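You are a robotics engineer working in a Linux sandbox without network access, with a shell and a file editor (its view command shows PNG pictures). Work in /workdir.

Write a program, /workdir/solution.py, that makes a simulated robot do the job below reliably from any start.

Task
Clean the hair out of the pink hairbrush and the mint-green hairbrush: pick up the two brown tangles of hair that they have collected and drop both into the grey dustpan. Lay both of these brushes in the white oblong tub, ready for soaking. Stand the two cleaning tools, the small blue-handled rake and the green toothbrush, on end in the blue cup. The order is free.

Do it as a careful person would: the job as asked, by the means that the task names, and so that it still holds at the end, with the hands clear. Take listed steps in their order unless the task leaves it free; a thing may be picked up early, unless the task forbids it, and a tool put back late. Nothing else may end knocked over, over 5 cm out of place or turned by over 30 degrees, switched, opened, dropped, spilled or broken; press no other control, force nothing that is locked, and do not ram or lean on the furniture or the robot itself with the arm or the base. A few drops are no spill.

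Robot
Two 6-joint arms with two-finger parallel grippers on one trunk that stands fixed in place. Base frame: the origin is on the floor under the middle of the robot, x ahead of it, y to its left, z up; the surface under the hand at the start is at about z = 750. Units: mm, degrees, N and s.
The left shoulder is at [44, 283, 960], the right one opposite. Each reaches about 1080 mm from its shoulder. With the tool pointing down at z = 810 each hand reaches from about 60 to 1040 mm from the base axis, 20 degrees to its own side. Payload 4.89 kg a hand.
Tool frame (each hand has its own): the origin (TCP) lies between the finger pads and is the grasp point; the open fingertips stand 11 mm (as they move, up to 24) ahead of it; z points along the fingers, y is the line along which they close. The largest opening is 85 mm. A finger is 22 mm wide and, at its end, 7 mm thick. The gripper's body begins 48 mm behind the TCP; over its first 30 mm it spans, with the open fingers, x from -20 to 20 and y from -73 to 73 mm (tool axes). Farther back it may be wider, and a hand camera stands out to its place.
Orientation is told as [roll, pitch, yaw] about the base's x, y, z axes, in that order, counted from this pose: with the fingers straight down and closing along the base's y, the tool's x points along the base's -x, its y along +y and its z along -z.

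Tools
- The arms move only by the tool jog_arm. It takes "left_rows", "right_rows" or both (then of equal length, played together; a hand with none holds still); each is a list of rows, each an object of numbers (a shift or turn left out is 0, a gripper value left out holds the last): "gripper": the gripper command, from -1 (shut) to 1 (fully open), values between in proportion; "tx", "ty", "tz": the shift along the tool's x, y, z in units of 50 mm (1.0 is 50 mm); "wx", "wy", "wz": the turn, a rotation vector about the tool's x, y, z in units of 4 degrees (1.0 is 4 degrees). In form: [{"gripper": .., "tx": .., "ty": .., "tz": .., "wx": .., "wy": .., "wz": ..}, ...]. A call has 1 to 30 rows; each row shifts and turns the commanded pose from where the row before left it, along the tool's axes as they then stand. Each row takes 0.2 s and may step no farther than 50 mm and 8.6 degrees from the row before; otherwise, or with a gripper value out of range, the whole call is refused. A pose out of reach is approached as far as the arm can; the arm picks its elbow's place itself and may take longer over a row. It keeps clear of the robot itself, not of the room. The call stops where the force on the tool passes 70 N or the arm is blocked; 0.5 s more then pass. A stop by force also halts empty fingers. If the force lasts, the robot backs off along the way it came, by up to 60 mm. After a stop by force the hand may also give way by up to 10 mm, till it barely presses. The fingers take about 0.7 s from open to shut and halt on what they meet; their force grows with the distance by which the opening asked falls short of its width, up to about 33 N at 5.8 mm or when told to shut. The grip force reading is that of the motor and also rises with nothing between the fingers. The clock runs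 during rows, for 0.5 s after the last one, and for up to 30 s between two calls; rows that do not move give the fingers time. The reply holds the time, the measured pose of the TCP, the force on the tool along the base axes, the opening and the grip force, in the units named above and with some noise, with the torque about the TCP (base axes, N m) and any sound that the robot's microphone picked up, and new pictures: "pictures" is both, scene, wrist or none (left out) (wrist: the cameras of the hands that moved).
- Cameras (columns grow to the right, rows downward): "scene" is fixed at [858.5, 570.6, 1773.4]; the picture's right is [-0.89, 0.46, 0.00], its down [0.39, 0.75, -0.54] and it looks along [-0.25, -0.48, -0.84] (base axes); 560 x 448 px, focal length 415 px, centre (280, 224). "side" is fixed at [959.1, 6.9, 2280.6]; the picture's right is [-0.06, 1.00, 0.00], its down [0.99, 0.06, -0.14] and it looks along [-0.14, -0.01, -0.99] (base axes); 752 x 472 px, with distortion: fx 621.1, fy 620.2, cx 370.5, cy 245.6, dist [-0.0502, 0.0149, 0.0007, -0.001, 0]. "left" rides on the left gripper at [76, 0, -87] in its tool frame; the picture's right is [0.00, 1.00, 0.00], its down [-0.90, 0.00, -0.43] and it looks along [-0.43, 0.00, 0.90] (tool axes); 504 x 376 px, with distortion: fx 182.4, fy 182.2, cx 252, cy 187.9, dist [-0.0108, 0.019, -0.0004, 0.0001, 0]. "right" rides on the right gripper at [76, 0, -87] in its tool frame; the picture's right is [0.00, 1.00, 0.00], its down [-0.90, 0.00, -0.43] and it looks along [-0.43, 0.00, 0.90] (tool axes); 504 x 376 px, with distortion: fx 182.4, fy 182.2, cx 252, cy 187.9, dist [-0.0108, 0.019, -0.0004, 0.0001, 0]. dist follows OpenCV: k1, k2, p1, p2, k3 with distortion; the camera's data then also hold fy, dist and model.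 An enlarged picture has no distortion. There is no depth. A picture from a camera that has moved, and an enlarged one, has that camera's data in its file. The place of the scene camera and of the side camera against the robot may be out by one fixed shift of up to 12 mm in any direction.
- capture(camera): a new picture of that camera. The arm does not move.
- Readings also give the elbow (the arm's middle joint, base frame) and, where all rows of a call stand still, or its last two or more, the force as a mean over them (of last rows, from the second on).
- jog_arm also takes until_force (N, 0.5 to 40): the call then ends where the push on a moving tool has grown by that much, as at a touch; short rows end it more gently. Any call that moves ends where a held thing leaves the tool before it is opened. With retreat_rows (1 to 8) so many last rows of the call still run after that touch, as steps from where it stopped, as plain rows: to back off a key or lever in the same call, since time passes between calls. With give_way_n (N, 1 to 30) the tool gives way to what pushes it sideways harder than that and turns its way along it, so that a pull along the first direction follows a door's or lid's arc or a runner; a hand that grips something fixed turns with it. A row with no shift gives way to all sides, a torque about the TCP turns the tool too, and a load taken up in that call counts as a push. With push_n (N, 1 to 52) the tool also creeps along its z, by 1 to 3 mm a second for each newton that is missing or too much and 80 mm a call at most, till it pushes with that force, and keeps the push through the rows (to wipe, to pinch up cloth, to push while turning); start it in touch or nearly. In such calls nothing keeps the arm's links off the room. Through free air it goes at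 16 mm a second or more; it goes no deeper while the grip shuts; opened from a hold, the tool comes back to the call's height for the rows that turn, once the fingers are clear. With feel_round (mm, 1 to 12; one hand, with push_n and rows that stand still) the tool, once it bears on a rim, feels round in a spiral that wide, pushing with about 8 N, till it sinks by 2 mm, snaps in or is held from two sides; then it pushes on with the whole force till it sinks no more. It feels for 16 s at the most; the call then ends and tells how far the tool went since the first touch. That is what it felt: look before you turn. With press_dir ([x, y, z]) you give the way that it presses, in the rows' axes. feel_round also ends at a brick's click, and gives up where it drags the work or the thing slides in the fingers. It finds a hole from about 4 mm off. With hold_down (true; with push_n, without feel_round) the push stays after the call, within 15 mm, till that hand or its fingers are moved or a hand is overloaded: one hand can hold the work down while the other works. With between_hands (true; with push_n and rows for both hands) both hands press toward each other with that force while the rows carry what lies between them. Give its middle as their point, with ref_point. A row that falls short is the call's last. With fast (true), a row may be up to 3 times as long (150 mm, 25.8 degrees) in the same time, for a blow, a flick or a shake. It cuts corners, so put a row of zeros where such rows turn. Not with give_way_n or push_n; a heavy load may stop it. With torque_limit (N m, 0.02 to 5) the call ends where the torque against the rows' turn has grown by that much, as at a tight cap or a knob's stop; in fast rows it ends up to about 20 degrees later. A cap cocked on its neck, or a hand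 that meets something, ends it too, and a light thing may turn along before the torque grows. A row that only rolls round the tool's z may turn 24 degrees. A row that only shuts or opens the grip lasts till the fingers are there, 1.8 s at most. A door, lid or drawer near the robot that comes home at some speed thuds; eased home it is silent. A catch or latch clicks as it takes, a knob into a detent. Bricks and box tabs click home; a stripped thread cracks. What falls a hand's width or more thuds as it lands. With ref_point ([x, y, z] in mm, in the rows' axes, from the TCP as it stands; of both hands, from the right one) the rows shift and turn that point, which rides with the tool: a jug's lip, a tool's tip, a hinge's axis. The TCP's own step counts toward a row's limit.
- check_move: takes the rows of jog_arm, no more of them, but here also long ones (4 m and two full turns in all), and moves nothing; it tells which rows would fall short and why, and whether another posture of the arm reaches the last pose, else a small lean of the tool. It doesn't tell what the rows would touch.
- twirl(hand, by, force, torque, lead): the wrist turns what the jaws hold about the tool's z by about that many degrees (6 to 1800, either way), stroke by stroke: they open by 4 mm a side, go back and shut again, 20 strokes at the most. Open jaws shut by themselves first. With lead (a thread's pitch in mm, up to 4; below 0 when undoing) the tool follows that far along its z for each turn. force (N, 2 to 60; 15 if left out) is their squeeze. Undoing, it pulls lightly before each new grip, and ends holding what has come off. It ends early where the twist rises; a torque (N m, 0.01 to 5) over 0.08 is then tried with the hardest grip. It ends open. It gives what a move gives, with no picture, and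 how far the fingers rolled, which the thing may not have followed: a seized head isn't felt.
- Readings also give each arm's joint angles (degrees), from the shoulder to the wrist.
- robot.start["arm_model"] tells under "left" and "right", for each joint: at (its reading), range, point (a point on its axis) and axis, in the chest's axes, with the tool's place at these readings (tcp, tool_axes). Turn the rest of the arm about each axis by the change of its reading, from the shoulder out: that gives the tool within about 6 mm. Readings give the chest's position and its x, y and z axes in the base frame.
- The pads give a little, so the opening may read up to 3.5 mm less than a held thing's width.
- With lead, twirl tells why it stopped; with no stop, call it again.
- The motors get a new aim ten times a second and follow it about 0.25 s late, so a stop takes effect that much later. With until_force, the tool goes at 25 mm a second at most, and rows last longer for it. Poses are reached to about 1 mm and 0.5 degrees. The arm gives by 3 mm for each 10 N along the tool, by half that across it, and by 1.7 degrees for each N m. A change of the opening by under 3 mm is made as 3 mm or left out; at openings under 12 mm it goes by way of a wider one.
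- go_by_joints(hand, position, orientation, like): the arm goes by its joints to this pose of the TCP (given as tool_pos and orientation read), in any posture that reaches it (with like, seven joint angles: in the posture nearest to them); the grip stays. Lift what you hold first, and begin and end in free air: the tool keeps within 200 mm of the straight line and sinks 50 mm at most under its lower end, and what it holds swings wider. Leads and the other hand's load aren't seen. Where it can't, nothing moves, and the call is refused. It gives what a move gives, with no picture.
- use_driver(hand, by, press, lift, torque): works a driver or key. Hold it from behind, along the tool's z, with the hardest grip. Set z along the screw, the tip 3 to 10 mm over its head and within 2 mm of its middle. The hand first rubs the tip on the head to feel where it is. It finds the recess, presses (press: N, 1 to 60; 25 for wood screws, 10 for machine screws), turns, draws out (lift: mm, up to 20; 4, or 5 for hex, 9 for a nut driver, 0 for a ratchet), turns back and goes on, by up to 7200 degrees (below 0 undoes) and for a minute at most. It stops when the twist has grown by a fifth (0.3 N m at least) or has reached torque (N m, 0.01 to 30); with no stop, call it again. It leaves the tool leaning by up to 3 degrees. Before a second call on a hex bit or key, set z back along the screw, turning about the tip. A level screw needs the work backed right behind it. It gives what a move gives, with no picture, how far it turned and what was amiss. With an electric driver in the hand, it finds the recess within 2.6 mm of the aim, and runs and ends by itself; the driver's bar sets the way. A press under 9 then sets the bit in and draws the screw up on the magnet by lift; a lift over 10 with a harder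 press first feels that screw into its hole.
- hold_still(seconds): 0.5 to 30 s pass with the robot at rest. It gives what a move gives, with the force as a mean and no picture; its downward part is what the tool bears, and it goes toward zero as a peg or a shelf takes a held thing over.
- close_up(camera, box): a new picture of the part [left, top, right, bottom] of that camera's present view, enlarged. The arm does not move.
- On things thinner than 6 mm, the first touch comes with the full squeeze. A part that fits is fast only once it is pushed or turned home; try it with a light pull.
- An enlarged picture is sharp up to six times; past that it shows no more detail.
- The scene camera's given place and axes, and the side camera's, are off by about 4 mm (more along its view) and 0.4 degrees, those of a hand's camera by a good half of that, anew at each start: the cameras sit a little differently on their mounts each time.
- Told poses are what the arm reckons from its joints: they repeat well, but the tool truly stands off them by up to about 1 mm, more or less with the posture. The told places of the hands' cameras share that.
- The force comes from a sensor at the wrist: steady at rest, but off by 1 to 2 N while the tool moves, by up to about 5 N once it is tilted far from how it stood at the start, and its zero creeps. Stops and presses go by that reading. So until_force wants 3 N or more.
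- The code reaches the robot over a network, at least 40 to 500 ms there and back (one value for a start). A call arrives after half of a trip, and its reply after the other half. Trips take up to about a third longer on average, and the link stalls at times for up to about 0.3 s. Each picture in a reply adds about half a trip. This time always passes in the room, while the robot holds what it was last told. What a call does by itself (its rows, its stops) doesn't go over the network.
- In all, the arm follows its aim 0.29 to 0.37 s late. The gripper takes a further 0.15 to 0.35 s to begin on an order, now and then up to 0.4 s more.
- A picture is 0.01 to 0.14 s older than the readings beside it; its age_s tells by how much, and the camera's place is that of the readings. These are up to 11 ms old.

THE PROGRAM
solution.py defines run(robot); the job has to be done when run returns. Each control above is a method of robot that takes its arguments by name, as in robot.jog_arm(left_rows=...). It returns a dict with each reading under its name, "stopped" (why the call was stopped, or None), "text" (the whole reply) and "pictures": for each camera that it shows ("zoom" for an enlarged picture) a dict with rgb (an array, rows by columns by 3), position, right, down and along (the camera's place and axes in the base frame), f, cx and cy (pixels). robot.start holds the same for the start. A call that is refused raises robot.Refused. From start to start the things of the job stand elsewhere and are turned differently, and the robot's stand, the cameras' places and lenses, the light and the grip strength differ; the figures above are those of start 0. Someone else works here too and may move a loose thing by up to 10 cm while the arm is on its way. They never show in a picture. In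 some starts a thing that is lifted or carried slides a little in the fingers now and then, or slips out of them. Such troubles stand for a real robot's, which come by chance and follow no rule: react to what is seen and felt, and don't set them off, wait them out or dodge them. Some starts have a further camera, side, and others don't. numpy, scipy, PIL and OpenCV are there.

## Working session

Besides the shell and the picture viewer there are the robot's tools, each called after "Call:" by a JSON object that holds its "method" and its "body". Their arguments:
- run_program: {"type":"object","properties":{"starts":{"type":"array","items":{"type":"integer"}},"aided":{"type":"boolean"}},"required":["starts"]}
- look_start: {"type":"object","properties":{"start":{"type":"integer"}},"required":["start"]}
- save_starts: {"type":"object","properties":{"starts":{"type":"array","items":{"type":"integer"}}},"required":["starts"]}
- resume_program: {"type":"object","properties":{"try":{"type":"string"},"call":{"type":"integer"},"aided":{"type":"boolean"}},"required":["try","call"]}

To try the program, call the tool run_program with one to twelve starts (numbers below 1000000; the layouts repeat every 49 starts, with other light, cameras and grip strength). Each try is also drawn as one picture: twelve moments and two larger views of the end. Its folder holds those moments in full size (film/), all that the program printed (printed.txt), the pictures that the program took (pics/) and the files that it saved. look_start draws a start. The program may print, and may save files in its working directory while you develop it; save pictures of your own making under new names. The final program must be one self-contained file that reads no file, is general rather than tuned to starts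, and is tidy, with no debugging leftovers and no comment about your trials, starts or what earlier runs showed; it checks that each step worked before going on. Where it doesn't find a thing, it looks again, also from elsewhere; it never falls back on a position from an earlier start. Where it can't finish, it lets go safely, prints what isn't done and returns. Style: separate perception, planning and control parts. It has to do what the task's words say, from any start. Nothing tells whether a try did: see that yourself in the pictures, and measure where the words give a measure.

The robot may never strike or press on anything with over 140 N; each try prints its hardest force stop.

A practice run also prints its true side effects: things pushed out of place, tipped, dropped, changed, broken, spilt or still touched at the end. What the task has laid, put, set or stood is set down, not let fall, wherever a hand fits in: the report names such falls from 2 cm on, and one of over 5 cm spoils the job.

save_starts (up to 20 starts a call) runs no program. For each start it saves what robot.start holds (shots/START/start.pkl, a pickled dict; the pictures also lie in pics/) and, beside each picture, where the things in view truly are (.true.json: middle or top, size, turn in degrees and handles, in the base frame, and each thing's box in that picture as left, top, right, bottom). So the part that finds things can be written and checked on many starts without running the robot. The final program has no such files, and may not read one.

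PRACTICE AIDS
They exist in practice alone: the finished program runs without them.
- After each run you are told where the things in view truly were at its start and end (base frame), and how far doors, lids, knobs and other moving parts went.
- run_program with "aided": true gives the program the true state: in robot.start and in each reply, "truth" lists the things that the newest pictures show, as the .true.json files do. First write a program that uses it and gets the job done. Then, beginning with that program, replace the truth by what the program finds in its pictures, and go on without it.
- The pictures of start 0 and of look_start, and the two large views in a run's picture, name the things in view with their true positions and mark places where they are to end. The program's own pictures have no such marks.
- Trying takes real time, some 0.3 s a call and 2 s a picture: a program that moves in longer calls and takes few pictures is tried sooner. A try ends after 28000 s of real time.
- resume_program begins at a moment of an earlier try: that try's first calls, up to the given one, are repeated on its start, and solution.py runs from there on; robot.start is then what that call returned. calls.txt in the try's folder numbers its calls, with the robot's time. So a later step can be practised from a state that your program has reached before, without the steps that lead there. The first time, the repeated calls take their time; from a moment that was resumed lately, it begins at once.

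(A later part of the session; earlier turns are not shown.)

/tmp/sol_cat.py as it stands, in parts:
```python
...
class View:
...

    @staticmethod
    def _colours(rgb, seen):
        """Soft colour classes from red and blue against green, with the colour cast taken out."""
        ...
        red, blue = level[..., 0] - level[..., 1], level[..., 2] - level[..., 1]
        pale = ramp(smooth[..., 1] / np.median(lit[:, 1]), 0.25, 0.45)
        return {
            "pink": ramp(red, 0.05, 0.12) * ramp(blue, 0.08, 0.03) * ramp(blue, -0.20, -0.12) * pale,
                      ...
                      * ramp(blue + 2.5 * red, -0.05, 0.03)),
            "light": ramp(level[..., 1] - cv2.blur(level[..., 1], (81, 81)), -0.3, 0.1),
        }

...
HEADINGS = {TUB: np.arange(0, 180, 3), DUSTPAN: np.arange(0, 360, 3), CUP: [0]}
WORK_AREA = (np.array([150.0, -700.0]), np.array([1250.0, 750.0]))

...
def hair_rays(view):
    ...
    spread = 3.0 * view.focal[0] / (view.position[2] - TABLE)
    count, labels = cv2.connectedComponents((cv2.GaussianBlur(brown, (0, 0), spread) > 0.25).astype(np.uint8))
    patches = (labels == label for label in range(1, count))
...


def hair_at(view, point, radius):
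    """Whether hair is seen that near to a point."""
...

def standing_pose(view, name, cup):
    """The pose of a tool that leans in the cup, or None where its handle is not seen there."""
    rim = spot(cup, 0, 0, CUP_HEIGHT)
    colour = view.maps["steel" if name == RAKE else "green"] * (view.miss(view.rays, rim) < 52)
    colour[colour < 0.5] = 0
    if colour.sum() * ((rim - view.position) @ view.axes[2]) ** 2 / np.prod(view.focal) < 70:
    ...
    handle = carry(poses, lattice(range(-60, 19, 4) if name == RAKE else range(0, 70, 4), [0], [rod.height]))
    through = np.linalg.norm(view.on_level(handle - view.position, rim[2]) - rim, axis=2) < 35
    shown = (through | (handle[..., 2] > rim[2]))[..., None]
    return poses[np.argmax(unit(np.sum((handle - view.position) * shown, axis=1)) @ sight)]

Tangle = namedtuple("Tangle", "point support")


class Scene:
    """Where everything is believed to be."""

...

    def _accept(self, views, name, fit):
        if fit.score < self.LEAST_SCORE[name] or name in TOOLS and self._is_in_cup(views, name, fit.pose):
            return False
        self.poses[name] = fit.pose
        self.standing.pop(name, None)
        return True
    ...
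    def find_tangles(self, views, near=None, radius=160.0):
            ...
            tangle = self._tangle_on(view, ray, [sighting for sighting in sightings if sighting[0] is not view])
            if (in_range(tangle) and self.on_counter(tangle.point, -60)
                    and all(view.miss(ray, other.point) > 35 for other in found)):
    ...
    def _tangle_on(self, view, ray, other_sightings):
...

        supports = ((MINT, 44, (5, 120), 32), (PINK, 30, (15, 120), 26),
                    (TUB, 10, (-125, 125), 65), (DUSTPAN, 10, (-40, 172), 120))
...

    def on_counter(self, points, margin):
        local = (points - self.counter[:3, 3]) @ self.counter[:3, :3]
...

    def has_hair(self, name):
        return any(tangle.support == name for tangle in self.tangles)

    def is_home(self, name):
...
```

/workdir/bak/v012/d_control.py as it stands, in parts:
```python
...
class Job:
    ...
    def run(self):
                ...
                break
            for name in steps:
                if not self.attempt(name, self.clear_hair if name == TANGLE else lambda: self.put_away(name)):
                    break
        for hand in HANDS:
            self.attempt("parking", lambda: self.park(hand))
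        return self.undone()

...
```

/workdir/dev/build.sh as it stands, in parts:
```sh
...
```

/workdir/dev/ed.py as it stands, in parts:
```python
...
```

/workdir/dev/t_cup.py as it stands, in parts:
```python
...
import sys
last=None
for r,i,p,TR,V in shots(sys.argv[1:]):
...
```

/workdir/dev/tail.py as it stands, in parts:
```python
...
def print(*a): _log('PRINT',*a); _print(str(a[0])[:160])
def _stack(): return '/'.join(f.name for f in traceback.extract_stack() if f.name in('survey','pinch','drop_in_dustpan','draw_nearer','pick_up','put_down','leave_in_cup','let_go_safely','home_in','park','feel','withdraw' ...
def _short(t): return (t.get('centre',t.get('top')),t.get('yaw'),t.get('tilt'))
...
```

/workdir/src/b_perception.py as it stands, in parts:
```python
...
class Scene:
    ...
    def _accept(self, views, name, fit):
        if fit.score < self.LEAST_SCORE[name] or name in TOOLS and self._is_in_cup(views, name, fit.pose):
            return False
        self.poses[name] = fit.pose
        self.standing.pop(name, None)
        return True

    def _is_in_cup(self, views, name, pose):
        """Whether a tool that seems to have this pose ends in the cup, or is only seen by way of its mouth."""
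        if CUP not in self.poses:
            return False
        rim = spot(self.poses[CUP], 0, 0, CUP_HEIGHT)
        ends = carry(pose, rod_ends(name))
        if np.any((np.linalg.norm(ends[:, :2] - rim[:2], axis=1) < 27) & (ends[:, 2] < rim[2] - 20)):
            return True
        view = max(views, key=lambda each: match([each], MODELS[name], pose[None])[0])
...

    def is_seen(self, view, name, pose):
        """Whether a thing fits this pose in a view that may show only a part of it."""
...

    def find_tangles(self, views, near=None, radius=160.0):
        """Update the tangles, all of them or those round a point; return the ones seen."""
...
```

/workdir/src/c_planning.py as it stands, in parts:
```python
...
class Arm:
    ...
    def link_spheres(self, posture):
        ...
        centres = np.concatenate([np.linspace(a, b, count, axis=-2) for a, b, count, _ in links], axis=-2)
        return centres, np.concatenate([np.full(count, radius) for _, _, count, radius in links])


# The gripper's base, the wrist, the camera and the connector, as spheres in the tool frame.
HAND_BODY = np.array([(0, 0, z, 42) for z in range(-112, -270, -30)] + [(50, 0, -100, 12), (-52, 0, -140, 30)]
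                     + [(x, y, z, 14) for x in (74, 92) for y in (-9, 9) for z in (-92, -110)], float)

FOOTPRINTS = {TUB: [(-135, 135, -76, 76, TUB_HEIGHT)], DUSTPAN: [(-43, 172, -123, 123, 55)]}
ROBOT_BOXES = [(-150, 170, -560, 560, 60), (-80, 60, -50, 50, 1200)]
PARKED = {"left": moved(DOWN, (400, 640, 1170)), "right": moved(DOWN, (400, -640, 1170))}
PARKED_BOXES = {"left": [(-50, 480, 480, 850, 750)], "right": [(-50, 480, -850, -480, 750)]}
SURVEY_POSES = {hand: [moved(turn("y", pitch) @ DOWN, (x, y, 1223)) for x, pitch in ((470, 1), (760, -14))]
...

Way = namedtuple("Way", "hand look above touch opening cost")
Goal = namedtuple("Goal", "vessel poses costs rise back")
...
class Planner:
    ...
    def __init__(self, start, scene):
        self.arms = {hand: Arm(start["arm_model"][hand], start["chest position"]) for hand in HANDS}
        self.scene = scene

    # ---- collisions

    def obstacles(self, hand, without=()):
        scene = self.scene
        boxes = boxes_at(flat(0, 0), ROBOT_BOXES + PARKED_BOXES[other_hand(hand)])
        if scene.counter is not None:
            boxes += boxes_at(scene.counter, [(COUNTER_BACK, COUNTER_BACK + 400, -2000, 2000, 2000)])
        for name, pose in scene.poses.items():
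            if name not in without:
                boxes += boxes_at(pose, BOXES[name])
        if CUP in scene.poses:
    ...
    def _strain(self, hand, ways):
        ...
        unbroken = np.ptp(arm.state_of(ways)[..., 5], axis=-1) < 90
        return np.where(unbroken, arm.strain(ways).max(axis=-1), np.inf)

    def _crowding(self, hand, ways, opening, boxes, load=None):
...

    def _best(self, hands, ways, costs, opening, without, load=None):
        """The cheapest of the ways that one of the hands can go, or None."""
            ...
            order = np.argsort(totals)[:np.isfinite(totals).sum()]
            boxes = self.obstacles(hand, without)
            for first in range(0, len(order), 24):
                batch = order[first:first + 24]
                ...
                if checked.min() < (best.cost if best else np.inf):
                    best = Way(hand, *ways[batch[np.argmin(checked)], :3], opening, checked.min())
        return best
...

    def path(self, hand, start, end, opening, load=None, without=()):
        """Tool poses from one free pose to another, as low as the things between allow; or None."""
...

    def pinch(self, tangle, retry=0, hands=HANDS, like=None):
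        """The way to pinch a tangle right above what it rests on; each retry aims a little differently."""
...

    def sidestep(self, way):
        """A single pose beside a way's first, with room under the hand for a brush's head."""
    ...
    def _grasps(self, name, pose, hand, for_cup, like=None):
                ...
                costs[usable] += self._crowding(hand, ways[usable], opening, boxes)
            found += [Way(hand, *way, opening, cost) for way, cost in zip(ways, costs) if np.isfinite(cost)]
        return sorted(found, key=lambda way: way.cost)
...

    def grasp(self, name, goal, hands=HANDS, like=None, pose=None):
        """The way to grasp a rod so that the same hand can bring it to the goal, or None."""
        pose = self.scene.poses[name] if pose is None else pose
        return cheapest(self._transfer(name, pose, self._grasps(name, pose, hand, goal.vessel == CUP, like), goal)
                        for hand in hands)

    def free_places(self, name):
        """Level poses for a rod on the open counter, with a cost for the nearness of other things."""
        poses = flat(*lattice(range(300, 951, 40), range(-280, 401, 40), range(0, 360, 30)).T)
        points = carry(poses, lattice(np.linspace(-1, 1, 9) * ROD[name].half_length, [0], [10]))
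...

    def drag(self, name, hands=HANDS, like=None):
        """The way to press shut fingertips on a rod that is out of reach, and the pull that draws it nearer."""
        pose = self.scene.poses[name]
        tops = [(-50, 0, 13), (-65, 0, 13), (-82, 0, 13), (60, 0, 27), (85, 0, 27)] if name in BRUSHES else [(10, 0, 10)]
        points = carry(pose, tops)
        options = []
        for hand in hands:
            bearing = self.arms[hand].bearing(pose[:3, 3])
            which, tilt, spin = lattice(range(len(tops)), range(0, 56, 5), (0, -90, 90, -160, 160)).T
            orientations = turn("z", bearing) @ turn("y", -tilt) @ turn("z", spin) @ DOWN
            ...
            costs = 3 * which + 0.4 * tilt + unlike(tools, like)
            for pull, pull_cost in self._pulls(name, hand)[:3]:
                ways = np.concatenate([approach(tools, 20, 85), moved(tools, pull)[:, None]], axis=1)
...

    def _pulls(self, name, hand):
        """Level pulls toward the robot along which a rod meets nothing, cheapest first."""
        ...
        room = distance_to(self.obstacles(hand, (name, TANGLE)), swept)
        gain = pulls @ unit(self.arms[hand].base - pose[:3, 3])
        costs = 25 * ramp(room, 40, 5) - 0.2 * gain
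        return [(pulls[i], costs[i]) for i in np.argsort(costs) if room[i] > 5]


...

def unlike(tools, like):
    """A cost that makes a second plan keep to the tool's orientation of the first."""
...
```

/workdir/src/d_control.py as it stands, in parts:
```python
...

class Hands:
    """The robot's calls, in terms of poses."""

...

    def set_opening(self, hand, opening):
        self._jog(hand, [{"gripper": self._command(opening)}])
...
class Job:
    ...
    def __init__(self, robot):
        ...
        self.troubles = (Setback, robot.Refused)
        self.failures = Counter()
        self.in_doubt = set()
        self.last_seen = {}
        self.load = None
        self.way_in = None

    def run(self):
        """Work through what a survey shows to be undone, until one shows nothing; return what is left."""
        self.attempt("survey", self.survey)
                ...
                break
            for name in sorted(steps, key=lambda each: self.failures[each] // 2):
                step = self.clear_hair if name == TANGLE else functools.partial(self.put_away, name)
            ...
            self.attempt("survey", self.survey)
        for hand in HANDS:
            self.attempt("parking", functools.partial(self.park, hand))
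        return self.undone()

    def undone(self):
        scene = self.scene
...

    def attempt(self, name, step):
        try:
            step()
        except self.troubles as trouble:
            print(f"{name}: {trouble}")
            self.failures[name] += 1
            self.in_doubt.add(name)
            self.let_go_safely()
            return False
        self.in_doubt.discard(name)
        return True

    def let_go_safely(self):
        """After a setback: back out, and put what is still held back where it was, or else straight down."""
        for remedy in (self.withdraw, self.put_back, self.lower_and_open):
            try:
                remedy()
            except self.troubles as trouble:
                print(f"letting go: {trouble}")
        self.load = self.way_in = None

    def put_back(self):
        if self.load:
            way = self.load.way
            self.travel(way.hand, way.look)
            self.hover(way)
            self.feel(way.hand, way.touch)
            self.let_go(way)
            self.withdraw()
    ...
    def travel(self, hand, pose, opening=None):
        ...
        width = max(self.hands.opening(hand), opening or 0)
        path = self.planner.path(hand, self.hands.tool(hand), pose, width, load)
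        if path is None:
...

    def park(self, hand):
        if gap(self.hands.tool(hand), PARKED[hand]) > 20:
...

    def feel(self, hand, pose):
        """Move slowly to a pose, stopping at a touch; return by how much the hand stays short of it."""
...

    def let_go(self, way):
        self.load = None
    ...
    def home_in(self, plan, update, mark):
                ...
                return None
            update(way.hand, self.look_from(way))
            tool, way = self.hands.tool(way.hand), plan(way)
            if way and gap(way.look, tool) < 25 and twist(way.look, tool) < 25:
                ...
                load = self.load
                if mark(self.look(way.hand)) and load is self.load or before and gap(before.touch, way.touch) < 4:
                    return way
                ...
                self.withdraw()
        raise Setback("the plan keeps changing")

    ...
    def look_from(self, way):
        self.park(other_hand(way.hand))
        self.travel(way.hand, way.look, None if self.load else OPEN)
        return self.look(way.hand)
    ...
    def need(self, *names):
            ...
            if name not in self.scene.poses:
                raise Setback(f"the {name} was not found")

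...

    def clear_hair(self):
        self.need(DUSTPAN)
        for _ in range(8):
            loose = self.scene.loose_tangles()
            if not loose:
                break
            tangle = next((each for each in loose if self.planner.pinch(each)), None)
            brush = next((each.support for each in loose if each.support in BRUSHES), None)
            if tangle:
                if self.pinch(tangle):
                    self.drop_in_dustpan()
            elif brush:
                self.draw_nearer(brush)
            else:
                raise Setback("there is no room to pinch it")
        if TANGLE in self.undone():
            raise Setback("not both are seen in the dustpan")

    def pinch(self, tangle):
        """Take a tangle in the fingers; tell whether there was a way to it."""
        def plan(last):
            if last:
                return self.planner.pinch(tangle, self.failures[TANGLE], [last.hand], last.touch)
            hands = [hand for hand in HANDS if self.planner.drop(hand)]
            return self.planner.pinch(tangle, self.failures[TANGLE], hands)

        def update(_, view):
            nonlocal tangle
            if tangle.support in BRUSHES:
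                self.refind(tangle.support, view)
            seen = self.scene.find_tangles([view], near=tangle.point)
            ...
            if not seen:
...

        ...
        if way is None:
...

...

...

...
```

```bash
cd /workdir; mkdir -p bak/v013; cp src/* bak/v013/; cd dev; cat > e8.py <<'E'
from ed import *
# ---------- perception
rep('''            "light": ramp(''','''            "white": ramp(np.maximum(np.abs(red), np.abs(blue)), 0.18, 0.12) * ramp(brightness, 0.2, 0.3),
            "light": ramp(''')
rep('''        pale = ramp(smooth[..., 1] / np.median(lit[:, 1]), 0.25, 0.45)
''','''        brightness = smooth[..., 1] / np.median(lit[:, 1])
        pale = ramp(brightness, 0.25, 0.45)
''')
rep('(np.array([150.0, -700.0]), np.array([1250.0, 750.0]))','(np.array([150.0, -600.0]), np.array([1250.0, 620.0]))')
between('''    count, labels = cv2.connectedComponents(''','def hair_at','''    density = cv2.GaussianBlur(brown, (0, 0), spread)
    count, labels = cv2.connectedComponents((density > 0.25).astype(np.uint8))
    patches = (labels == label for label in range(1, count))
    return [np.average(view.rays[inside], axis=0, weights=area[inside])
            for inside in patches if 90 < area[inside].sum() < 2600 and density[inside].max() > 0.7]


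''')
between('''    """The pose of a tool that leans in the cup''','''    colour[colour < 0.5]''','''    """The pose of a tool that leans in the cup, or None where it is not seen there."""
    rim = spot(cup, 0, 0, CUP_HEIGHT)

    def in_mouth(rays):
        return np.linalg.norm(view.on_level(rays, rim[2]) - rim, axis=-1) < 29

    colour = view.maps["steel"] if name == RAKE else view.maps["green"] + view.maps["white"] * in_mouth(view.rays)
    colour = colour * (view.miss(view.rays, rim) < 52)
''')
rep('''    through = np.linalg.norm(view.on_level(handle - view.position, rim[2]) - rim, axis=2) < 35
    shown = (through | (handle[..., 2] > rim[2]))[..., None]''','''    shown = (in_mouth(handle - view.position) | (handle[..., 2] > rim[2]))[..., None]''')
rep('''        self.poses[name] = fit.pose
        self.standing.pop''','''        motion = fit.pose @ inverse(self.poses.get(name, fit.pose))
        self.tangles = [Tangle(spot(motion, point) if support == name else point, support)
                        for point, support in self.tangles]
        self.poses[name] = fit.pose
        self.standing.pop''')
rep('''    def _accept(self, views, name, fit):
''','''    def _accept(self, views, name, fit):
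        """Believe a fit if it is good enough; the tangles on the thing go along with it."""
''')
rep('self.on_counter(tangle.point, -60)','self.on_counter(tangle.point, 0)')
between('''        supports = ((MINT, 44''','''    def on_counter''','''        def is_over(name, point):
            x, y, _ = spot(inverse(self.poses[name]), point)
            return PERCHES[name].back < x < PERCHES[name].front and abs(y) < PERCHES[name].half_width

        known = [name for name in PERCHES if name in self.poses]
        candidates = [Tangle(view.on_level(ray, self.poses[name][2, 3] + PERCHES[name].height), name) for name in known]
        candidates = [tangle for tangle in candidates if is_over(tangle.support, tangle.point)]
        on_table = view.on_level(ray, TABLE + 6)
        if not candidates or not any(is_over(name, on_table) for name in known):
            candidates.append(Tangle(on_table, None))
        return min(candidates, key=doubt)

''')
rep('''Tangle = namedtuple("Tangle", "point support")
''','''Tangle = namedtuple("Tangle", "point support")
Perch = namedtuple("Perch", "height back front half_width")
PERCHES = {MINT: Perch(44, 5, 120, 32), PINK: Perch(30, 15, 120, 26),
           TUB: Perch(10, -125, 125, 65), DUSTPAN: Perch(10, -40, 172, 120)}
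''')
rep('''    def has_hair(self, name):
        return any(tangle.support == name for tangle in self.tangles)
''','''    def hair_on(self, name):
        return next((tangle for tangle in self.tangles if tangle.support == name), None)
''')
# ---------- planning
rep('''        return centres, np.concatenate([np.full(count, radius) for _, _, count, radius in links])
''','''        return centres, np.concatenate([np.full(count, radius) for _, _, count, radius in links])

    def boxes(self, tool):
        """Boxes that hold the arm and its hand at this tool pose."""
        centres, radii = self.link_spheres(self.posture(self.state_of(tool)))
        links = [(shift(centre), np.full(3, radius)) for centre, radius in zip(centres[::2], radii[::2])]
        return links + boxes_at(tool @ shift(0, 0, -270), HAND_BOXES)
''')
rep('''
FOOTPRINTS = {''','''# The same parts, the jaws and the fingers, as boxes from 270 mm behind the TCP on.
HAND_BOXES = [(-42, 42, -42, 42, 200), (-82, 106, -28, 28, 192), (-20, 20, -70, 70, 245), (-11, 11, -35, 35, 294)]

FOOTPRINTS = {''')
rep('''PARKED_BOXES = {"left": [(-50, 480, 480, 850, 750)], "right": [(-50, 480, -850, -480, 750)]}''',
'''PARKED_BOXES = {"left": [(-50, 480, 480, 850, 750), (-50, 245, 230, 480, 750)],
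                "right": [(-50, 480, -850, -480, 750), (-50, 245, -480, -230, 750)]}''')
rep('''        self.scene = scene

    # ---- collisions

    def obstacles(self, hand, without=()):
        scene = self.scene
        boxes = boxes_at(flat(0, 0), ROBOT_BOXES + PARKED_BOXES[other_hand(hand)])
''','''        self.scene = scene
        self.failed_ways = []

    # ---- collisions

    def obstacles(self, hand, without=(), beside=()):
        """The boxes that a hand has to keep out of; `beside` are poses of the other hand, which else is parked."""
        scene, other = self.scene, other_hand(hand)
        boxes = boxes_at(flat(0, 0), ROBOT_BOXES + PARKED_BOXES[other])
        for tool in beside:
            boxes += self.arms[other].boxes(tool)
''')
rep('''        return np.where(unbroken, arm.strain(ways).max(axis=-1), np.inf)
''','''        tried = sum((gap(ways[..., 2, :, :], way.touch) < 25) & (twist(ways[..., 2, :, :], way.touch) < 15)
                    for way in self.failed_ways if way.hand == hand)
        return np.where(unbroken, arm.strain(ways).max(axis=-1) + 25 * tried, np.inf)
''')
rep('def _best(self, hands, ways, costs, opening, without, load=None):','def _best(self, hands, ways, costs, opening, without, load=None, beside=()):')
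rep('''            boxes = self.obstacles(hand, without)
''','''            boxes = self.obstacles(hand, without, beside)
''')
between('    def path(self','''    @staticmethod
    def _line''','''    def path(self, hand, start, end, opening, load, other_tool):
        """Tool poses from one free pose to another: the lowest roomy path, else the least tight one; or None."""
        arm, boxes = self.arms[hand], self.obstacles(hand, beside=[other_tool])
        ends = arm.state_of(np.array([start, end]))
        ends[:, 5] = ends[:, 5].clip(*(arm.ranges[6] * 0.999))
        spare = self.clearance(hand, arm.posture(ends), opening, boxes, load) - 2
        inward = np.pad(unit(arm.base[:2] - ends[:, :2]), ((0, 0), (0, 4)))
        detours = lattice(range(0, 361, 30), (0, 40, 120, 240))
        best, best_slack = None, -np.inf
        for lift, draw in sorted(detours.tolist(), key=lambda detour: detour[0] + 1.5 * detour[1]):
            vias = ends + draw * inward * (np.linalg.norm(ends[:, :3] - arm.base, axis=1, keepdims=True) > 650)
            vias[:, 2] = np.maximum(vias[:, 2], ends[:, 2].min() + lift)
            states = np.vstack([self._line(a, b) for a, b in zip([ends[0], *vias], [*vias, ends[1]])] + [ends[1:]])
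            posture = arm.posture(states, least_bend=5.0)
            if not np.isfinite(posture.strain).all():
                continue
            room = self.clearance(hand, posture, opening, boxes, load)
            wanted = np.minimum(spare[0] + 0.1 * gap(posture.tool, start), spare[1] + 0.1 * gap(posture.tool, end))
            slack = np.min(room - np.minimum(wanted, 22))
            if slack > best_slack + 1 and np.all(room > np.minimum(wanted, 0)):
                best, best_slack = posture.tool, slack
            if best_slack > 0:
                break
        return best

''')
between('    def pinch(self, tangle, retry=0','    def sidestep','''    def pinch(self, tangle, retry=0, hands=HANDS, like=None, beside=()):
        """The way to pinch a tangle right above what it rests on; each retry aims a little differently."""
        if tangle.support in BRUSHES:
            tools, costs = self._pinches_on_brush(tangle, retry)
            without = (TANGLE, tangle.support)
        else:
            tools, costs = self._pinches_on_level(tangle, retry)
            without = (TANGLE,)
        hands = [hand for hand in hands if self.drop(hand)]
        costs = costs + unlike(tools, like)
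        return self._best(hands, approach(tools, 40, 55), costs, TANGLE_OPENING, without, beside=beside)

    def _pinches_on_brush(self, tangle, retry):
        """Fingertips at the bristles' ends, best shutting across the brush, a little beyond the hair's near side."""
        spin, pitch, roll = lattice(range(0, 360, 15), range(-20, 21, 5), (0, -6, 6, -12, 12)).T
        heading = turn("z", yaw_of(self.scene.poses[tangle.support]) + spin)
        orientations = heading @ turn("y", pitch) @ turn("x", roll) @ DOWN
        point = np.r_[tangle.point[:2], TABLE + BRISTLE_HEIGHT - 2 - retry % 2]
        points = point + (2.5, -1.5, 6.0)[retry % 3] * heading[:, :3, 0]
        costs = (0.7 * np.abs(pitch) + 1.5 * np.abs(roll) + 5 * (1 - np.cos(np.radians(spin)))
                 + 12 * np.abs(np.sin(np.radians(spin))))
        return moved(orientations, points - fingertip(10) * orientations[:, :3, 2]), costs

    @staticmethod
    def _pinches_on_level(tangle, retry):
        spin, pitch, aside = lattice(range(0, 360, 15), range(-30, 31, 10), (0, -6, 6)).T
        point = np.r_[tangle.point[:2], TABLE + FLOORS.get(tangle.support, 0) + 0.5]
        points = point + aside[:, None] * turn("z", spin)[:, :3, 0]
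        variety = 20 * (retry > 0) * np.sin(np.radians(spin - 60 * retry)) ** 2
        return (tips_at(turn("z", spin) @ turn("y", pitch) @ DOWN, points, TANGLE_OPENING),
                0.7 * np.abs(pitch) + 3 * np.abs(aside) + variety)

    def hold(self, brush, hands=HANDS, like=None):
        """The way to hold a brush down by its handle so that the other hand can pinch its tangle, or None."""
        tangle, options = self.scene.hair_on(brush), []
        for hand in hands:
            pinch = self.pinch(tangle, hands=[other_hand(hand)])
            if pinch is None:
                continue
            tools, costs = self._presses(brush, hand, [(-82, 0, 13), (-62, 0, 13)], (0, -35, 35, -70, 70))
            apart = np.linalg.norm((spot(tools, 0, 0, -150) - tangle.point)[:, :2], axis=1)
            costs = costs + pinch.cost + 40 * ramp(apart, 220, 140) + unlike(tools, like)
            way = self._best([hand], approach(tools, 20, 85), costs, 0, (brush,), beside=[pinch.look, pinch.touch])
            if way and self.pinch(tangle, hands=[pinch.hand], beside=[way.touch]):
                options.append(way)
        return cheapest(options)

''')
between('''        pose = self.scene.poses[name]
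        tops = [(-50''','''            for pull, pull_cost''','''        tops = [(-50, 0, 13), (-65, 0, 13), (-82, 0, 13), (60, 0, 27), (85, 0, 27)]
        options = []
        for hand in hands:
            tools, costs = self._presses(name, hand, tops if name in BRUSHES else [(10, 0, 10)], [0])
            costs = costs + unlike(tools, like)
''')
rep('''    def _pulls(self''','''    def _presses(self, name, hand, tops, swerves):
        """Tool poses, with costs, whose shut fingertips rest on one of these points of a rod."""
        pose = self.scene.poses[name]
        which, swerve, tilt, spin = lattice(range(len(tops)), swerves, range(0, 56, 5), (0, -90, 90, -160, 160)).T
        heading = turn("z", self.arms[hand].bearing(pose[:3, 3]) + swerve)
        orientations = heading @ turn("y", -tilt) @ turn("z", spin) @ DOWN
        lowest = -np.clip(orientations[:, 2, :2] / 0.25, -1, 1) * (11, 7)
        tips = np.einsum("nij,nj->ni", orientations[:, :3, :3], np.c_[lowest, np.full(len(lowest), fingertip(0))])
        return moved(orientations, carry(pose, tops)[which.astype(int)] - tips), 3 * which + 0.4 * tilt

    def _pulls(self''')
rep('range(-280, 401, 40)','range(-280, 321, 40)')
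E
python3 e8.py; cat > t_plan.py <<'E'
from common import *
import time,sys
m=src('a','b','c')
def scene_of(s):
    st,tr=load(s); sc=m.Scene()
    for n,k in NAMES.items():
        c=tr[k].get('centre',tr[k].get('top')); sc.poses[n]=m.flat(c[0],c[1],tr[k]['yaw']+180*(n=='toothbrush'))
    sc.counter,score=m.locate_counter([m.View(st['pictures'][c]) for c in('left','right','side') if c in st['pictures']])
    sc.tangles=[m.Tangle(np.array(tr['round hair tangle']['centre']),m.PINK),m.Tangle(np.array(tr['long hair tangle']['centre']),m.MINT)]
    return st,sc
def d(w): return 'None' if w is None else '%s t%d c%d'%(w.hand[0],np.degrees(np.arccos(-w.touch[2,2].clip(-1,1))).round(),w.cost)
def hair(P,sc,o):
    for t in sc.tangles:
        h=P.hold(t.support); w=P.pinch(t,0,*([[m.other_hand(h.hand)],None,[h.touch]] if h else []))
        x=t.support[:4]+' %4d %4d '%tuple(t.point[:2])+d(w)+(' hold '+d(h) if w else ' DRAG '+d(P.drag(t.support)[0]))
        if h:
            if P.path(w.hand,m.PARKED[w.hand],w.look,85,None,h.touch) is None: x+=' NOPATH1'
            if P.path(h.hand,h.look,m.PARKED[h.hand],85,None,w.look) is None: x+=' NOPATH2'
        o.append(x)
def rods(P,sc,o):
    sc.tangles=[]
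    for n in m.RODS:
        g=P.goal(n); w=P.grasp(n,g); x=n[:4]+' '
        if not w:
            r=P.relay(n,g)
            if r:
                w=P.grasp(n,r); x+='relay '+d(w)+' '; held=m.inverse(w.touch)@sc.poses.pop(n); rel=P.release(m.Load(n,held,w),r)
                if P.path(w.hand,w.look,rel.look,20,m.carry(held,m.skin(n)),m.PARKED[m.other_hand(w.hand)]) is None: x+=' NOPATH'
                sc.poses[n]=m.moved(r.poses[0],-2*m.UP); w=P.grasp(n,g)
            else: x+='DRAG '+d(P.drag(n)[0])+' '
        if w:
            held=m.inverse(w.touch)@sc.poses[n]; rel=P.release(m.Load(n,held,w),g); x+=d(w)+'>'+d(rel)[2:]
            del sc.poses[n]
            if P.path(w.hand,w.look,rel.look,20,m.carry(held,m.skin(n)),m.PARKED[m.other_hand(w.hand)]) is None: x+=' NOPATH'
            if n in m.BRUSHES: q=rel.touch@held; sc.poses[n]=m.flat(*q[:2,3],m.yaw_of(q))
            else: sc.standing[n]=None
        else: del sc.poses[n]
        o.append(x)
if __name__=='__main__':
  for s in map(int,sys.argv[2:]) if sys.argv[2:] else range(35):
    st,sc=scene_of(s); P=m.Planner(st,sc); o=[]; t0=time.time()
    if 'h' in sys.argv[1]: hair(P,sc,o)
    if 'r' in sys.argv[1]: rods(P,sc,o)
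    print(s,' | '.join(o),'%.0fs'%(time.time()-t0),flush=True)
E
python3 t_plan.py h
```

```text
0 pink  908 -377 r t0 c0 hold l t35 c15 | mint  874  -37 r t0 c13 hold l t50 c37 2s
1 pink 1080 -340 None DRAG r t20 c3 | mint  894    8 l t15 c18 hold r t55 c49 1s
2 pink  860 -234 r t0 c0 hold l t25 c12 | mint  808  -55 l t5 c14 hold r t40 c52 1s
3 pink 1070 -189 None DRAG r t40 c23 | mint 1054  152 None DRAG l t25 c-14 0s
4 pink  663 -370 r t0 c4 hold l t20 c14 | mint  774   67 l t5 c8 hold r t40 c24 2s
5 pink  851 -209 l t21 c47 hold r t20 c57 | mint  788    3 r t5 c7 hold l t40 c25 0s
6 pink  777 -176 r t0 c5 hold l t35 c23 | mint  976  204 l t12 c24 hold None 1s
7 pink  850 -355 r t0 c3 hold l t35 c20 | mint  929   15 r t20 c29 hold l t40 c48 1s
8 pink 1106  -97 None DRAG r t20 c-16 | mint 1062  121 None DRAG l t35 c11 0s
9 pink  919 -112 r t10 c20 hold l t35 c28 | mint 1044  138 None DRAG l t35 c-9 1s
10 pink  694 -296 r t0 c0 hold l t20 c11 | mint  984 -161 r t20 c31 hold l t45 c59 0s
11 pink  959 -140 r t23 c43 hold l t50 c70 | mint  823  -42 r t0 c7 hold l t40 c21 1s
12 pink  679 -143 l t0 c6 hold r t35 c25 | mint  887   46 l t10 c13 hold r t55 c58 1s
13 pink  794 -132 l t10 c16 hold r t20 c78 NOPATH2 | mint  966   21 l t20 c32 hold None 1s
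14 pink  992 -120 r t15 c30 hold None | mint  925  102 r t21 c50 hold l t40 c70 0s
15 pink  865 -175 l t21 c39 hold r t45 c109 | mint  990   64 l t20 c38 hold r t40 c57 1s
16 pink  863 -266 r t0 c0 hold l t25 c11 | mint  825  -98 r t0 c8 hold l t40 c25 2s
17 pink  947   22 l t20 c36 hold r t35 c52 | mint  780  -74 r t0 c3 hold l t45 c25 1s
18 pink  793 -269 l t20 c38 hold r t25 c51 | mint  839   66 l t0 c16 hold r t55 c70 1s
19 pink  808 -234 l t21 c35 hold r t50 c63 | mint  858   87 r t20 c27 hold l t55 c104 1s
20 pink  828 -121 l t15 c21 hold r t20 c33 | mint  590 -116 l t0 c5 hold r t45 c27 2s
21 pink  683 -275 l t15 c19 hold r t20 c29 | mint  665  145 l t0 c19 hold r t55 c48 1s
22 pink  649 -319 r t0 c3 hold l t20 c12 | mint  911  -48 r t15 c20 hold l t45 c44 2s
23 pink  755  -81 l t0 c6 hold r t40 c27 | mint  906  150 l t5 c13 hold None 1s
24 pink  735 -165 r t5 c6 hold l t20 c11 | mint  969   22 r t23 c46 hold l t50 c75 2s
25 pink  948 -227 r t6 c16 hold None | mint  977   88 l t20 c18 hold None 1s
26 pink  977 -126 r t20 c26 hold None | mint  929   62 r t20 c31 hold l t45 c91 0s
27 pink  950  -90 r t20 c22 hold None | mint  911  128 l t5 c17 hold r t40 c31 1s
28 pink  829 -234 l t21 c41 hold r t45 c64 | mint  887   19 l t10 c15 hold r t55 c42 1s
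29 pink  746 -191 l t10 c17 hold r t55 c50 | mint  964  -38 l t23 c50 hold r t40 c73 1s
30 pink  817 -464 r t0 c2 hold l t35 c18 | mint  860  -95 r t0 c8 hold l t45 c40 2s
31 pink  863 -221 r t0 c3 hold l t20 c9 | mint 1017   -6 None DRAG r t30 c6 0s
32 pink  972 -124 r t15 c17 hold l t45 c38 | mint  863  -18 l t10 c15 hold None 1s
33 pink 1039   80 None DRAG r t30 c-4 | mint  830   -3 r t5 c10 hold l t40 c29 1s
34 pink  901 -124 r t5 c6 hold l t20 c19 | mint  946   93 l t15 c18 hold None 1s
```

```bash
cd /workdir/dev; cat > e9.py <<'E'
from ed import *
rep('''            tools, costs = self._presses(brush, hand, [(-82, 0, 13), (-62, 0, 13)], (0, -35, 35, -70, 70))
''','''            tools, costs = self._presses(brush, hand, lattice((-80, -60, -40, -15), [0], [13]), (0, -35, 35, -70, 70))
''')
rep('''        point = np.r_[tangle.point[:2], TABLE + BRISTLE_HEIGHT - 2 - retry % 2]
        points = point + (2.5, -1.5, 6.0)[retry % 3] * heading[:, :3, 0]
''','''        point = np.r_[tangle.point[:2], TABLE + BRISTLE_HEIGHT - 2 - retry % 2]
        points = point + (2.5, -1.5, 6.0)[retry % 3] * heading[:, :3, 0] + 0.15 * np.abs(roll)[:, None] * UP
''')
rep('''        gain = pulls @ unit(self.arms[hand].base - pose[:3, 3])
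        costs = 25 * ramp(room, 40, 5) - 0.2 * gain
        return [(pulls[i], costs[i]) for i in np.argsort(costs) if room[i] > 5]
''','''        usable = (room > 5) & self.scene.on_counter(swept, 40).all(axis=1)
        costs = 25 * ramp(room, 40, 5) + 0.2 * pulls[:, :2] @ unit(pose[:2, 3])
        return [(pulls[i], costs[i]) for i in np.argsort(costs) if usable[i]]
''')
# ---------- control
rep('''class Hands:
''','''class NoWay(Setback):
    """A step can't be begun as things stand."""


class Hands:
''')
rep('''        self.way_in = None

    def run(self):''','''        self.way_in = None
        self.holding = None

    def run(self):''')
between('''            for name in sorted(steps''','''        for hand in HANDS:
            self.attempt("parking"''','''            for name in steps:
                step = self.clear_hair if name == TANGLE else functools.partial(self.put_away, name)
                if not self.scene.hair_on(name) and not self.attempt(name, step):
                    break
            self.attempt("survey", self.survey)
''')
between('''    def attempt(self''','''    def put_back''','''    def attempt(self, name, step):
        """Try a step; tell whether the work can go on without a new survey."""
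        try:
            step()
        except self.troubles as trouble:
            print(f"{name}: {trouble}")
            self.failures[name] += 1
            self.in_doubt.add(name)
            self.let_go_safely()
            return isinstance(trouble, NoWay) and self.failures[name] > 1
        self.in_doubt.discard(name)
        return True

    def failure_of(self, way, reason):
        """A setback that lies with the way that was chosen, so that another is preferred next time."""
        self.planner.failed_ways.append(way)
        return Setback(reason)

    def let_go_safely(self):
        """After a setback: back out, and put what is still held back where it was, or else straight down."""
        for remedy in (self.withdraw, self.put_back, self.lower_and_open, self.stop_holding):
            try:
                remedy()
            except self.troubles as trouble:
                print(f"letting go: {trouble}")
        self.load = self.way_in = self.holding = None

''')
between('''        path = self.planner.path(''','''    def park''','''        path = self.planner.path(hand, self.hands.tool(hand), pose, width, load, self.hands.tool(other_hand(hand)))
        if path is None:
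            raise self.failure_of(way, "no free path")
        self.move(hand, path, opening=opening)

''')
E
python3 e9.py; grep -n "travel(" ../src/*.py
```

```text
../src/d_control.py:151:            self.travel(way.hand, way.look)
../src/d_control.py:182:    def travel(self, hand, pose, opening=None):
../src/d_control.py:193:            self.travel(hand, PARKED[hand], OPEN)
../src/d_control.py:252:        self.travel(way.hand, way.look, None if self.load else OPEN)
../src/d_control.py:266:                self.travel(hand, moved(pose, (0, aside, 0)), OPEN)
```

```bash
cd /workdir/dev; cat > e10.py <<'E'
from ed import *
# ---------- planning: `last` instead of hands/like, Way.end, failed poses
rep('Way = namedtuple("Way", "hand look above touch opening cost")','Way = namedtuple("Way", "hand look above touch end opening cost")')
rep('''                    best = Way(hand, *ways[batch[np.argmin(checked)], :3], opening, checked.min())''',
'''                    best = Way(hand, *ways[batch[np.argmin(checked)], [0, 1, 2, -1]], opening, checked.min())''')
rep('Way(hand, *way, opening, cost) for','Way(hand, *way, way[-1], opening, cost) for')
rep('self.failed_ways = []','self.failed_poses = {hand: [] for hand in HANDS}')
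between('        tried = sum(','        return np.where(unbroken','''        tried = sum(np.any((gap(ways, pose) < 25) & (twist(ways, pose) < 15), axis=-1)
                    for pose in self.failed_poses[hand])
''')
between('def unlike(',None,'''def hands_for(last):
    """A second plan keeps to the hand of the first."""
    return [last.hand] if last else HANDS


def unlike(tools, last):
    """A cost that makes a second plan keep to the tool's orientation of the first."""
    return np.minimum(twist(tools, last.touch), 40) if last else 0.0

''')
import re
f='/workdir/src/c_planning.py';s=open(f).read()
s=s.replace('def hold(self, brush, hands=HANDS, like=None)','def hold(self, brush, last=None)')
s=s.replace('def grasp(self, name, goal, hands=HANDS, like=None, pose=None)','def grasp(self, name, goal, last=None, pose=None)')
s=s.replace('def drag(self, name, hands=HANDS, like=None)','def drag(self, name, last=None)')
s=s.replace('like=None','last=None').replace(', like)',', last)')
open(f,'w').write(s)
rep('''options = self.scene.hair_on(brush), []
        for hand in hands:''','''options = self.scene.hair_on(brush), []
        for hand in hands_for(last):''')
rep('''beside=[way.touch]''','beside=[way.look, way.touch]')
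rep('''                        for hand in hands)
''','''                        for hand in hands_for(last))
''')
between('''        """The way to press shut fingertips on a rod that is out''','    def _presses','''        """The way to press shut fingertips on a rod and to draw it nearer, or None."""
        tops = [(-50, 0, 13), (-65, 0, 13), (-82, 0, 13), (60, 0, 27), (85, 0, 27)]
        options = []
        for hand in hands_for(last):
            tools, costs = self._presses(name, hand, tops if name in BRUSHES else [(10, 0, 10)], [0])
            for pull, pull_cost in self._pulls(name, hand)[:3]:
                ways = np.concatenate([approach(tools, 20, 85), moved(tools, pull)[:, None]], axis=1)
                options.append(self._best([hand], ways, costs + pull_cost + unlike(tools, last), 0, (name,)))
        return cheapest(options)

''')
# ---------- control
rep('''    def set_opening(self''','''    def press_along(self, hand, pull):
        """Press lightly straight down while moving by `pull`, and keep on pressing."""
        tool = self.tool(hand)
        press = {"push_n": 6, "press_dir": (-tool[2, :3]).tolist(), "hold_down": True}
        self._jog(hand, [{"tz": 0}] * 3, **press)
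        if np.any(pull):
            self.follow(hand, [moved(self.tool(hand), pull)], step=8, **press)

    def set_opening(self''')
between('''    def run(self):''','''    def undone''','''    def run(self):
        """Work through what a survey shows to be undone, until one shows nothing; return what is left."""
        self.attempt("survey", self.survey)
        for _ in range(self.ROUNDS):
            if self.next_step() is None:
                break
            for _ in (TANGLE,) + RODS:
                name = self.next_step()
                step = self.clear_hair if name == TANGLE else functools.partial(self.put_away, name)
                if name is None or not self.attempt(name, step):
                    break
                self.put_off.clear()
            self.attempt("survey", self.survey)
        for hand in HANDS:
            self.attempt("parking", functools.partial(self.park, hand))
        return self.undone()

    def next_step(self):
        """The first thing undone that can be worked on; a brush waits till it is clean."""
        steps = [name for name in self.undone() if self.failures[name] < self.TRIES and not self.scene.hair_on(name)]
        return min(steps, key=lambda name: self.put_off[name], default=None)

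''')
between('''    def attempt(self''','''    def let_go_safely''','''    def attempt(self, name, step):
        """Try a step; tell whether it worked."""
        try:
            step()
        except self.troubles as trouble:
            print(f"{name}: {trouble}")
            self.failures[name] += 1
            self.put_off[name] += isinstance(trouble, NoWay) and name in self.in_doubt
            self.in_doubt.add(name)
            self.let_go_safely()
            return False
        self.in_doubt.discard(name)
        return True

    def failure_at(self, hand, pose, reason):
        """A setback that lies with the pose that was chosen, so that another is preferred next time."""
        self.planner.failed_poses[hand].append(pose)
        return Setback(reason)

''')
rep('''        self.failures = Counter()
''','''        self.failures = Counter()
        self.put_off = Counter()
''')
rep('self.failure_of(way, "no free path")','self.failure_at(hand, pose, "no free path")')
between('    def feel(self','    def let_go(self','''    def feel(self, hand, pose, slack=np.inf):
        """Move slowly to a pose, stopping at a touch; it is a setback to stay short by more than the slack."""
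        self.move(hand, [pose], step=4.8, until_force=4.0)
        if gap(self.hands.tool(hand), pose) > slack:
            raise self.failure_at(hand, pose, "the hand was stopped short")

    def press_on(self, name, plan):
        """Press the shut fingertips on a rod and go to the way's end; return the way, or None if there is none."""
        way = self.home_in(functools.partial(plan, name), lambda _, view: self.refind(name, view),
                           lambda view: self.scene.is_unmoved(view, name))
        if way:
            self.feel(way.hand, moved(way.touch, -6 * UP), 18)
            pull = way.end[:3, 3] - way.touch[:3, 3]
            self.way_in = way._replace(above=moved(way.above, pull), look=moved(way.look, pull))
            self.hands.press_along(way.hand, pull)
        return way

''')
rep('''        raise Setback("the plan keeps changing")''','''        raise self.failure_at(hand, self.hands.tool(hand), "the plan keeps changing")''')
rep('''            update(way.hand, self.look_from(way))
            tool, way = self.hands.tool(way.hand), plan(way)''','''            hand = way.hand
            update(hand, self.look_from(way))
            tool, way = self.hands.tool(hand), plan(way)''')
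rep('if mark(self.look(way.hand)) and','if mark(self.look(hand)) and')
rep('''        self.park(other_hand(way.hand))
''','''        if not self.holding:
            self.park(other_hand(way.hand))
''')
rep('raise Setback(f"the {name} was not found")','raise NoWay(f"the {name} was not found")')
between('    def clear_hair','''        def update(_, view):
            nonlocal tangle''','''    def clear_hair(self):
        self.need(DUSTPAN)
        for _ in range(10):
            loose = self.scene.loose_tangles()
            if loose and not any(self.work_on(tangle) for tangle in loose):
                raise NoWay("there is no way to pinch it")
        if TANGLE in self.undone():
            raise NoWay("not both are seen in the dustpan")

    def work_on(self, tangle):
        """Bring a tangle to the dustpan, or its brush within reach of both hands; tell whether there was a way."""
        brush = tangle.support
        if brush in BRUSHES:
            self.holding, self.way_in = self.press_on(brush, self.planner.hold), None
            tangle = self.scene.hair_on(brush) or tangle
            awkward = np.linalg.norm(tangle.point[:2]) > 820 or not self.planner.pinch(tangle)
            if not self.holding and awkward and self.draw_nearer(brush):
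                return True
        taken = self.pinch(tangle)
        self.stop_holding()
        if taken:
            self.drop_in_dustpan()
        return taken

    def stop_holding(self):
        way, self.holding = self.holding, None
        if way:
            self.move(way.hand, [way.above, way.look], step=15)

    def pinch(self, tangle):
        """Take a tangle in the fingers; tell whether there was a way to it."""
        holding = self.holding
        hands, beside = ([other_hand(holding.hand)], [holding.look, holding.touch]) if holding else (HANDS, [])

        def plan(last):
            return self.planner.pinch(tangle, self.failures[TANGLE], [last.hand] if last else hands, last, beside)

''')
rep('''            if tangle.support in BRUSHES:
                self.refind''','''            if tangle.support in BRUSHES and not holding:
                self.refind''')
rep('''        if self.feel(way.hand, way.touch) > 8:
            raise Setback("something is in the fingers' way")
''','''        self.feel(way.hand, way.touch, 8)
''')
rep('''        if self.feel(way.hand, way.touch) > 6:
            raise Setback("something is in the fingers' way")
''','''        self.feel(way.hand, way.touch, 6)
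''')
rep('''        if self.feel(way.hand, way.touch) > 14:
            raise Setback("it touched too early")
''','''        self.feel(way.hand, way.touch, 14)
''')
rep('if tangle.support in BRUSHES and not self.still_lies','if tangle.support in BRUSHES and not holding and not self.still_lies')
rep('''self.home_in(lambda last: self.planner.drop(hand, last and last.touch),
                           lambda _, view: self.refind(DUSTPAN, view),''','''self.home_in(functools.partial(self.planner.drop, hand), lambda _, view: self.refind(DUSTPAN, view),''')
rep('''                self.draw_nearer(name)
            elif''','''                if not self.draw_nearer(name):
                    raise NoWay("there is no way to take it")
            elif''')
between('''        """Slide a rod that can't be worked''','''        def update(hand, view):''','''        """Slide a rod toward the robot under the shut fingertips; tell whether there was a way to."""
        way = self.press_on(name, self.planner.drag)
        if way is None:
            return False
        before = self.scene.poses[name]
        self.scene.place(name, moved(before, way.end[:3, 3] - way.touch[:3, 3]))
        self.withdraw()
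        self.hands.set_opening(way.hand, OPEN)
        self.refind(name, self.look(way.hand))
        if gap(self.scene.poses[name], before) < 15:
            raise self.failure_at(way.hand, way.touch, f"the {name} didn't come along")
        return True

    def pick_up(self, name, goal):
        """Take a rod so that it can be brought to the goal; tell whether there was a way to it."""
''')
rep('''        way = self.home_in(plan, update, lambda view: self.scene.is_unmoved(view, name))''','''        way = self.home_in(functools.partial(self.planner.grasp, name, goal), update,
                           lambda view: self.scene.is_unmoved(view, name))''')
rep('self.planner.release(self.load, goal, last and last.touch)','self.planner.release(self.load, goal, last)')
rep('if not self.scene.is_unmoved(self.look(way.hand), CUP):','if not self.scene.is_seen(self.look(way.hand), CUP, self.scene.poses[CUP]):')
between('''        """Believe a fit if it is good''','''    def _is_in_cup''','''        if fit.score < self.LEAST_SCORE[name] or name in TOOLS and self._is_in_cup(views, name, fit.pose):
            return False
        self.place(name, fit.pose)
        return True

    def place(self, name, pose):
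        """Believe a thing to have this pose; the tangles on it go along."""
        motion = pose @ inverse(self.poses.get(name, pose))
        self.tangles = [Tangle(spot(motion, point) if support == name else point, support)
                        for point, support in self.tangles]
        self.poses[name] = pose
        self.standing.pop(name, None)

''')
E
python3 e10.py; python3 lint.py; sed -i "s/'search','search_tangles'/'search','press_on','stop_holding','search_tangles'/" tail.py; cat > /tmp/a.py <<'E'
import sys;sys.path.insert(0,'/workdir/dev')
from t_hand import *
for r,i,p,TR,V in shots(['013']):
    if p['tag']=='put_down/leave_in_cup':
        v=V().without(p['load'][1],p['tool']@p['load'][2]);c=p['poses']['cup']
        ps=np.array([m.moved(c,(x,y,0)) for x,y in[(0,0)]+[(d*np.cos(a),d*np.sin(a)) for d in(40,80) for a in np.arange(6)*1.047]])
        print(r,i,m.match([v],m.MODELS['cup'],ps,0.3).round(2))
E
python3 /tmp/a.py; python3 t_plan.py h 6 13 14 23 25 26 27 32 34
```

```text
unused []
unknown set()
unused in update {'goal'}
long [355, 378, 913, 972] lines 1746
013_start0 63 [ 0.93  0.98  0.23  0.2   0.4   0.26  0.31  0.98  0.17 -0.    0.13 -0.
  0.21]
013_start0 74 [ 0.9   0.6   0.29  0.29  0.35  0.26  0.27  0.47  0.02 -0.    0.23 -0.01
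  0.17]
013_start1 47 [ 0.89  0.36  0.19  0.33  0.36  0.29  0.56  0.3  -0.    0.14  0.24 -0.
  0.47]
013_start1 75 [ 0.93  0.41  0.26  0.35  0.4   0.28  0.53  0.34  0.    0.25  0.24 -0.
  0.41]
013_start1 102 [ 1.04  1.03  0.37  0.26  0.35  0.26  0.34  1.03  0.19 -0.    0.07 -0.
  0.19]
013_start1 157 [ 0.89  0.26  0.18  0.33  0.36  0.21  0.28  0.16  0.    0.18  0.24 -0.
  0.17]
013_start10 41 [0.96 0.31 0.22 0.37 0.26 0.24 0.81 0.36 0.   0.06 0.13 0.02 0.59]
013_start10 81 [ 0.9   0.33  0.28  0.5   0.37  0.3   0.6   0.24 -0.    0.39  0.13  0.01
  0.37]
013_start2 31 [0.9  0.26 0.22 0.44 0.33 0.32 0.96 0.34 0.   0.25 0.17 0.06 0.81]
013_start2 42 [ 0.94  0.3   0.9   0.5   0.44  0.41  0.23  0.2   0.86  0.16 -0.06  0.2
 -0.  ]
013_start20 31 [ 0.9   0.28  0.19  0.44  0.27  0.32  0.96  0.34 -0.    0.2   0.16  0.07
  0.88]
013_start20 50 [ 0.94  0.41  0.35  0.46  0.3   0.4   1.01  0.31 -0.    0.3  -0.01  0.13
  1.  ]
013_start20 65 [ 0.93  0.39  0.34  0.43  0.33  0.4   0.99  0.25 -0.    0.27 -0.02  0.11
  0.86]
013_start4 40 [ 0.98  0.18  0.21  0.37  0.2   0.18  0.59  0.18  0.01  0.15 -0.02  0.04
  0.34]
013_start7 36 [ 0.54  0.41  0.08  0.1   0.2   0.1   0.08  0.44  0.06 -0.    0.02 -0.
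  0.11]
013_start7 66 [ 0.78  0.52  0.3   0.28  0.35  0.23  0.25  0.46  0.08 -0.    0.23 -0.
  0.08]
013_start8 53 [ 0.88  0.96  0.22  0.19  0.36  0.23  0.3   0.99  0.14 -0.    0.13 -0.
  0.23]
013_start8 64 [ 0.88  0.57  0.28  0.31  0.34  0.24  0.28  0.4   0.02 -0.    0.24 -0.
  0.15]
6 pink  777 -176 r t0 c5 hold l t35 c23 | mint  976  204 l t12 c24 hold None 2s
13 pink  794 -132 l t15 c17 hold r t20 c79 | mint  966   21 l t20 c32 hold None 1s
14 pink  992 -120 r t15 c30 hold None | mint  925  102 r t21 c50 hold l t40 c71 1s
23 pink  755  -81 l t0 c6 hold r t40 c27 | mint  906  150 l t5 c13 hold None 1s
25 pink  948 -227 r t6 c16 hold None | mint  977   88 l t20 c18 hold None 1s
26 pink  977 -126 r t20 c26 hold None | mint  929   62 r t20 c32 hold l t45 c94 0s
27 pink  950  -90 r t20 c22 hold None | mint  911  128 l t5 c17 hold r t40 c32 2s
32 pink  972 -124 r t15 c17 hold l t45 c38 | mint  863  -18 l t10 c15 hold None 2s
34 pink  901 -124 r t5 c7 hold l t20 c18 | mint  946   93 l t15 c18 hold None 1s
```

```bash
cd /workdir/dev; cat > e11.py <<'E'
from ed import *
between('    def is_seen','    def find_tangles','''    def is_seen(self, view, name, pose, strictness):
        """Whether a thing fits this pose in a view that may show only a part of it."""
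        return match([view], MODELS[name], pose[None], least_seen=0.3)[0] > strictness * self.LEAST_SCORE[name]

    def is_unmoved(self, view, name):
        pose, _ = locate([view], name, self.poses[name])
        return gap(pose, self.poses[name]) < (8 if name in RODS else 12) and self.is_seen(view, name, pose, 0.8)

''')
rep('CUP, self.scene.poses[CUP]):','CUP, self.scene.poses[CUP], 0.5):')
E
python3 e11.py; ./build.sh tail
```

```text
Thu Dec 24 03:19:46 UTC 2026
```

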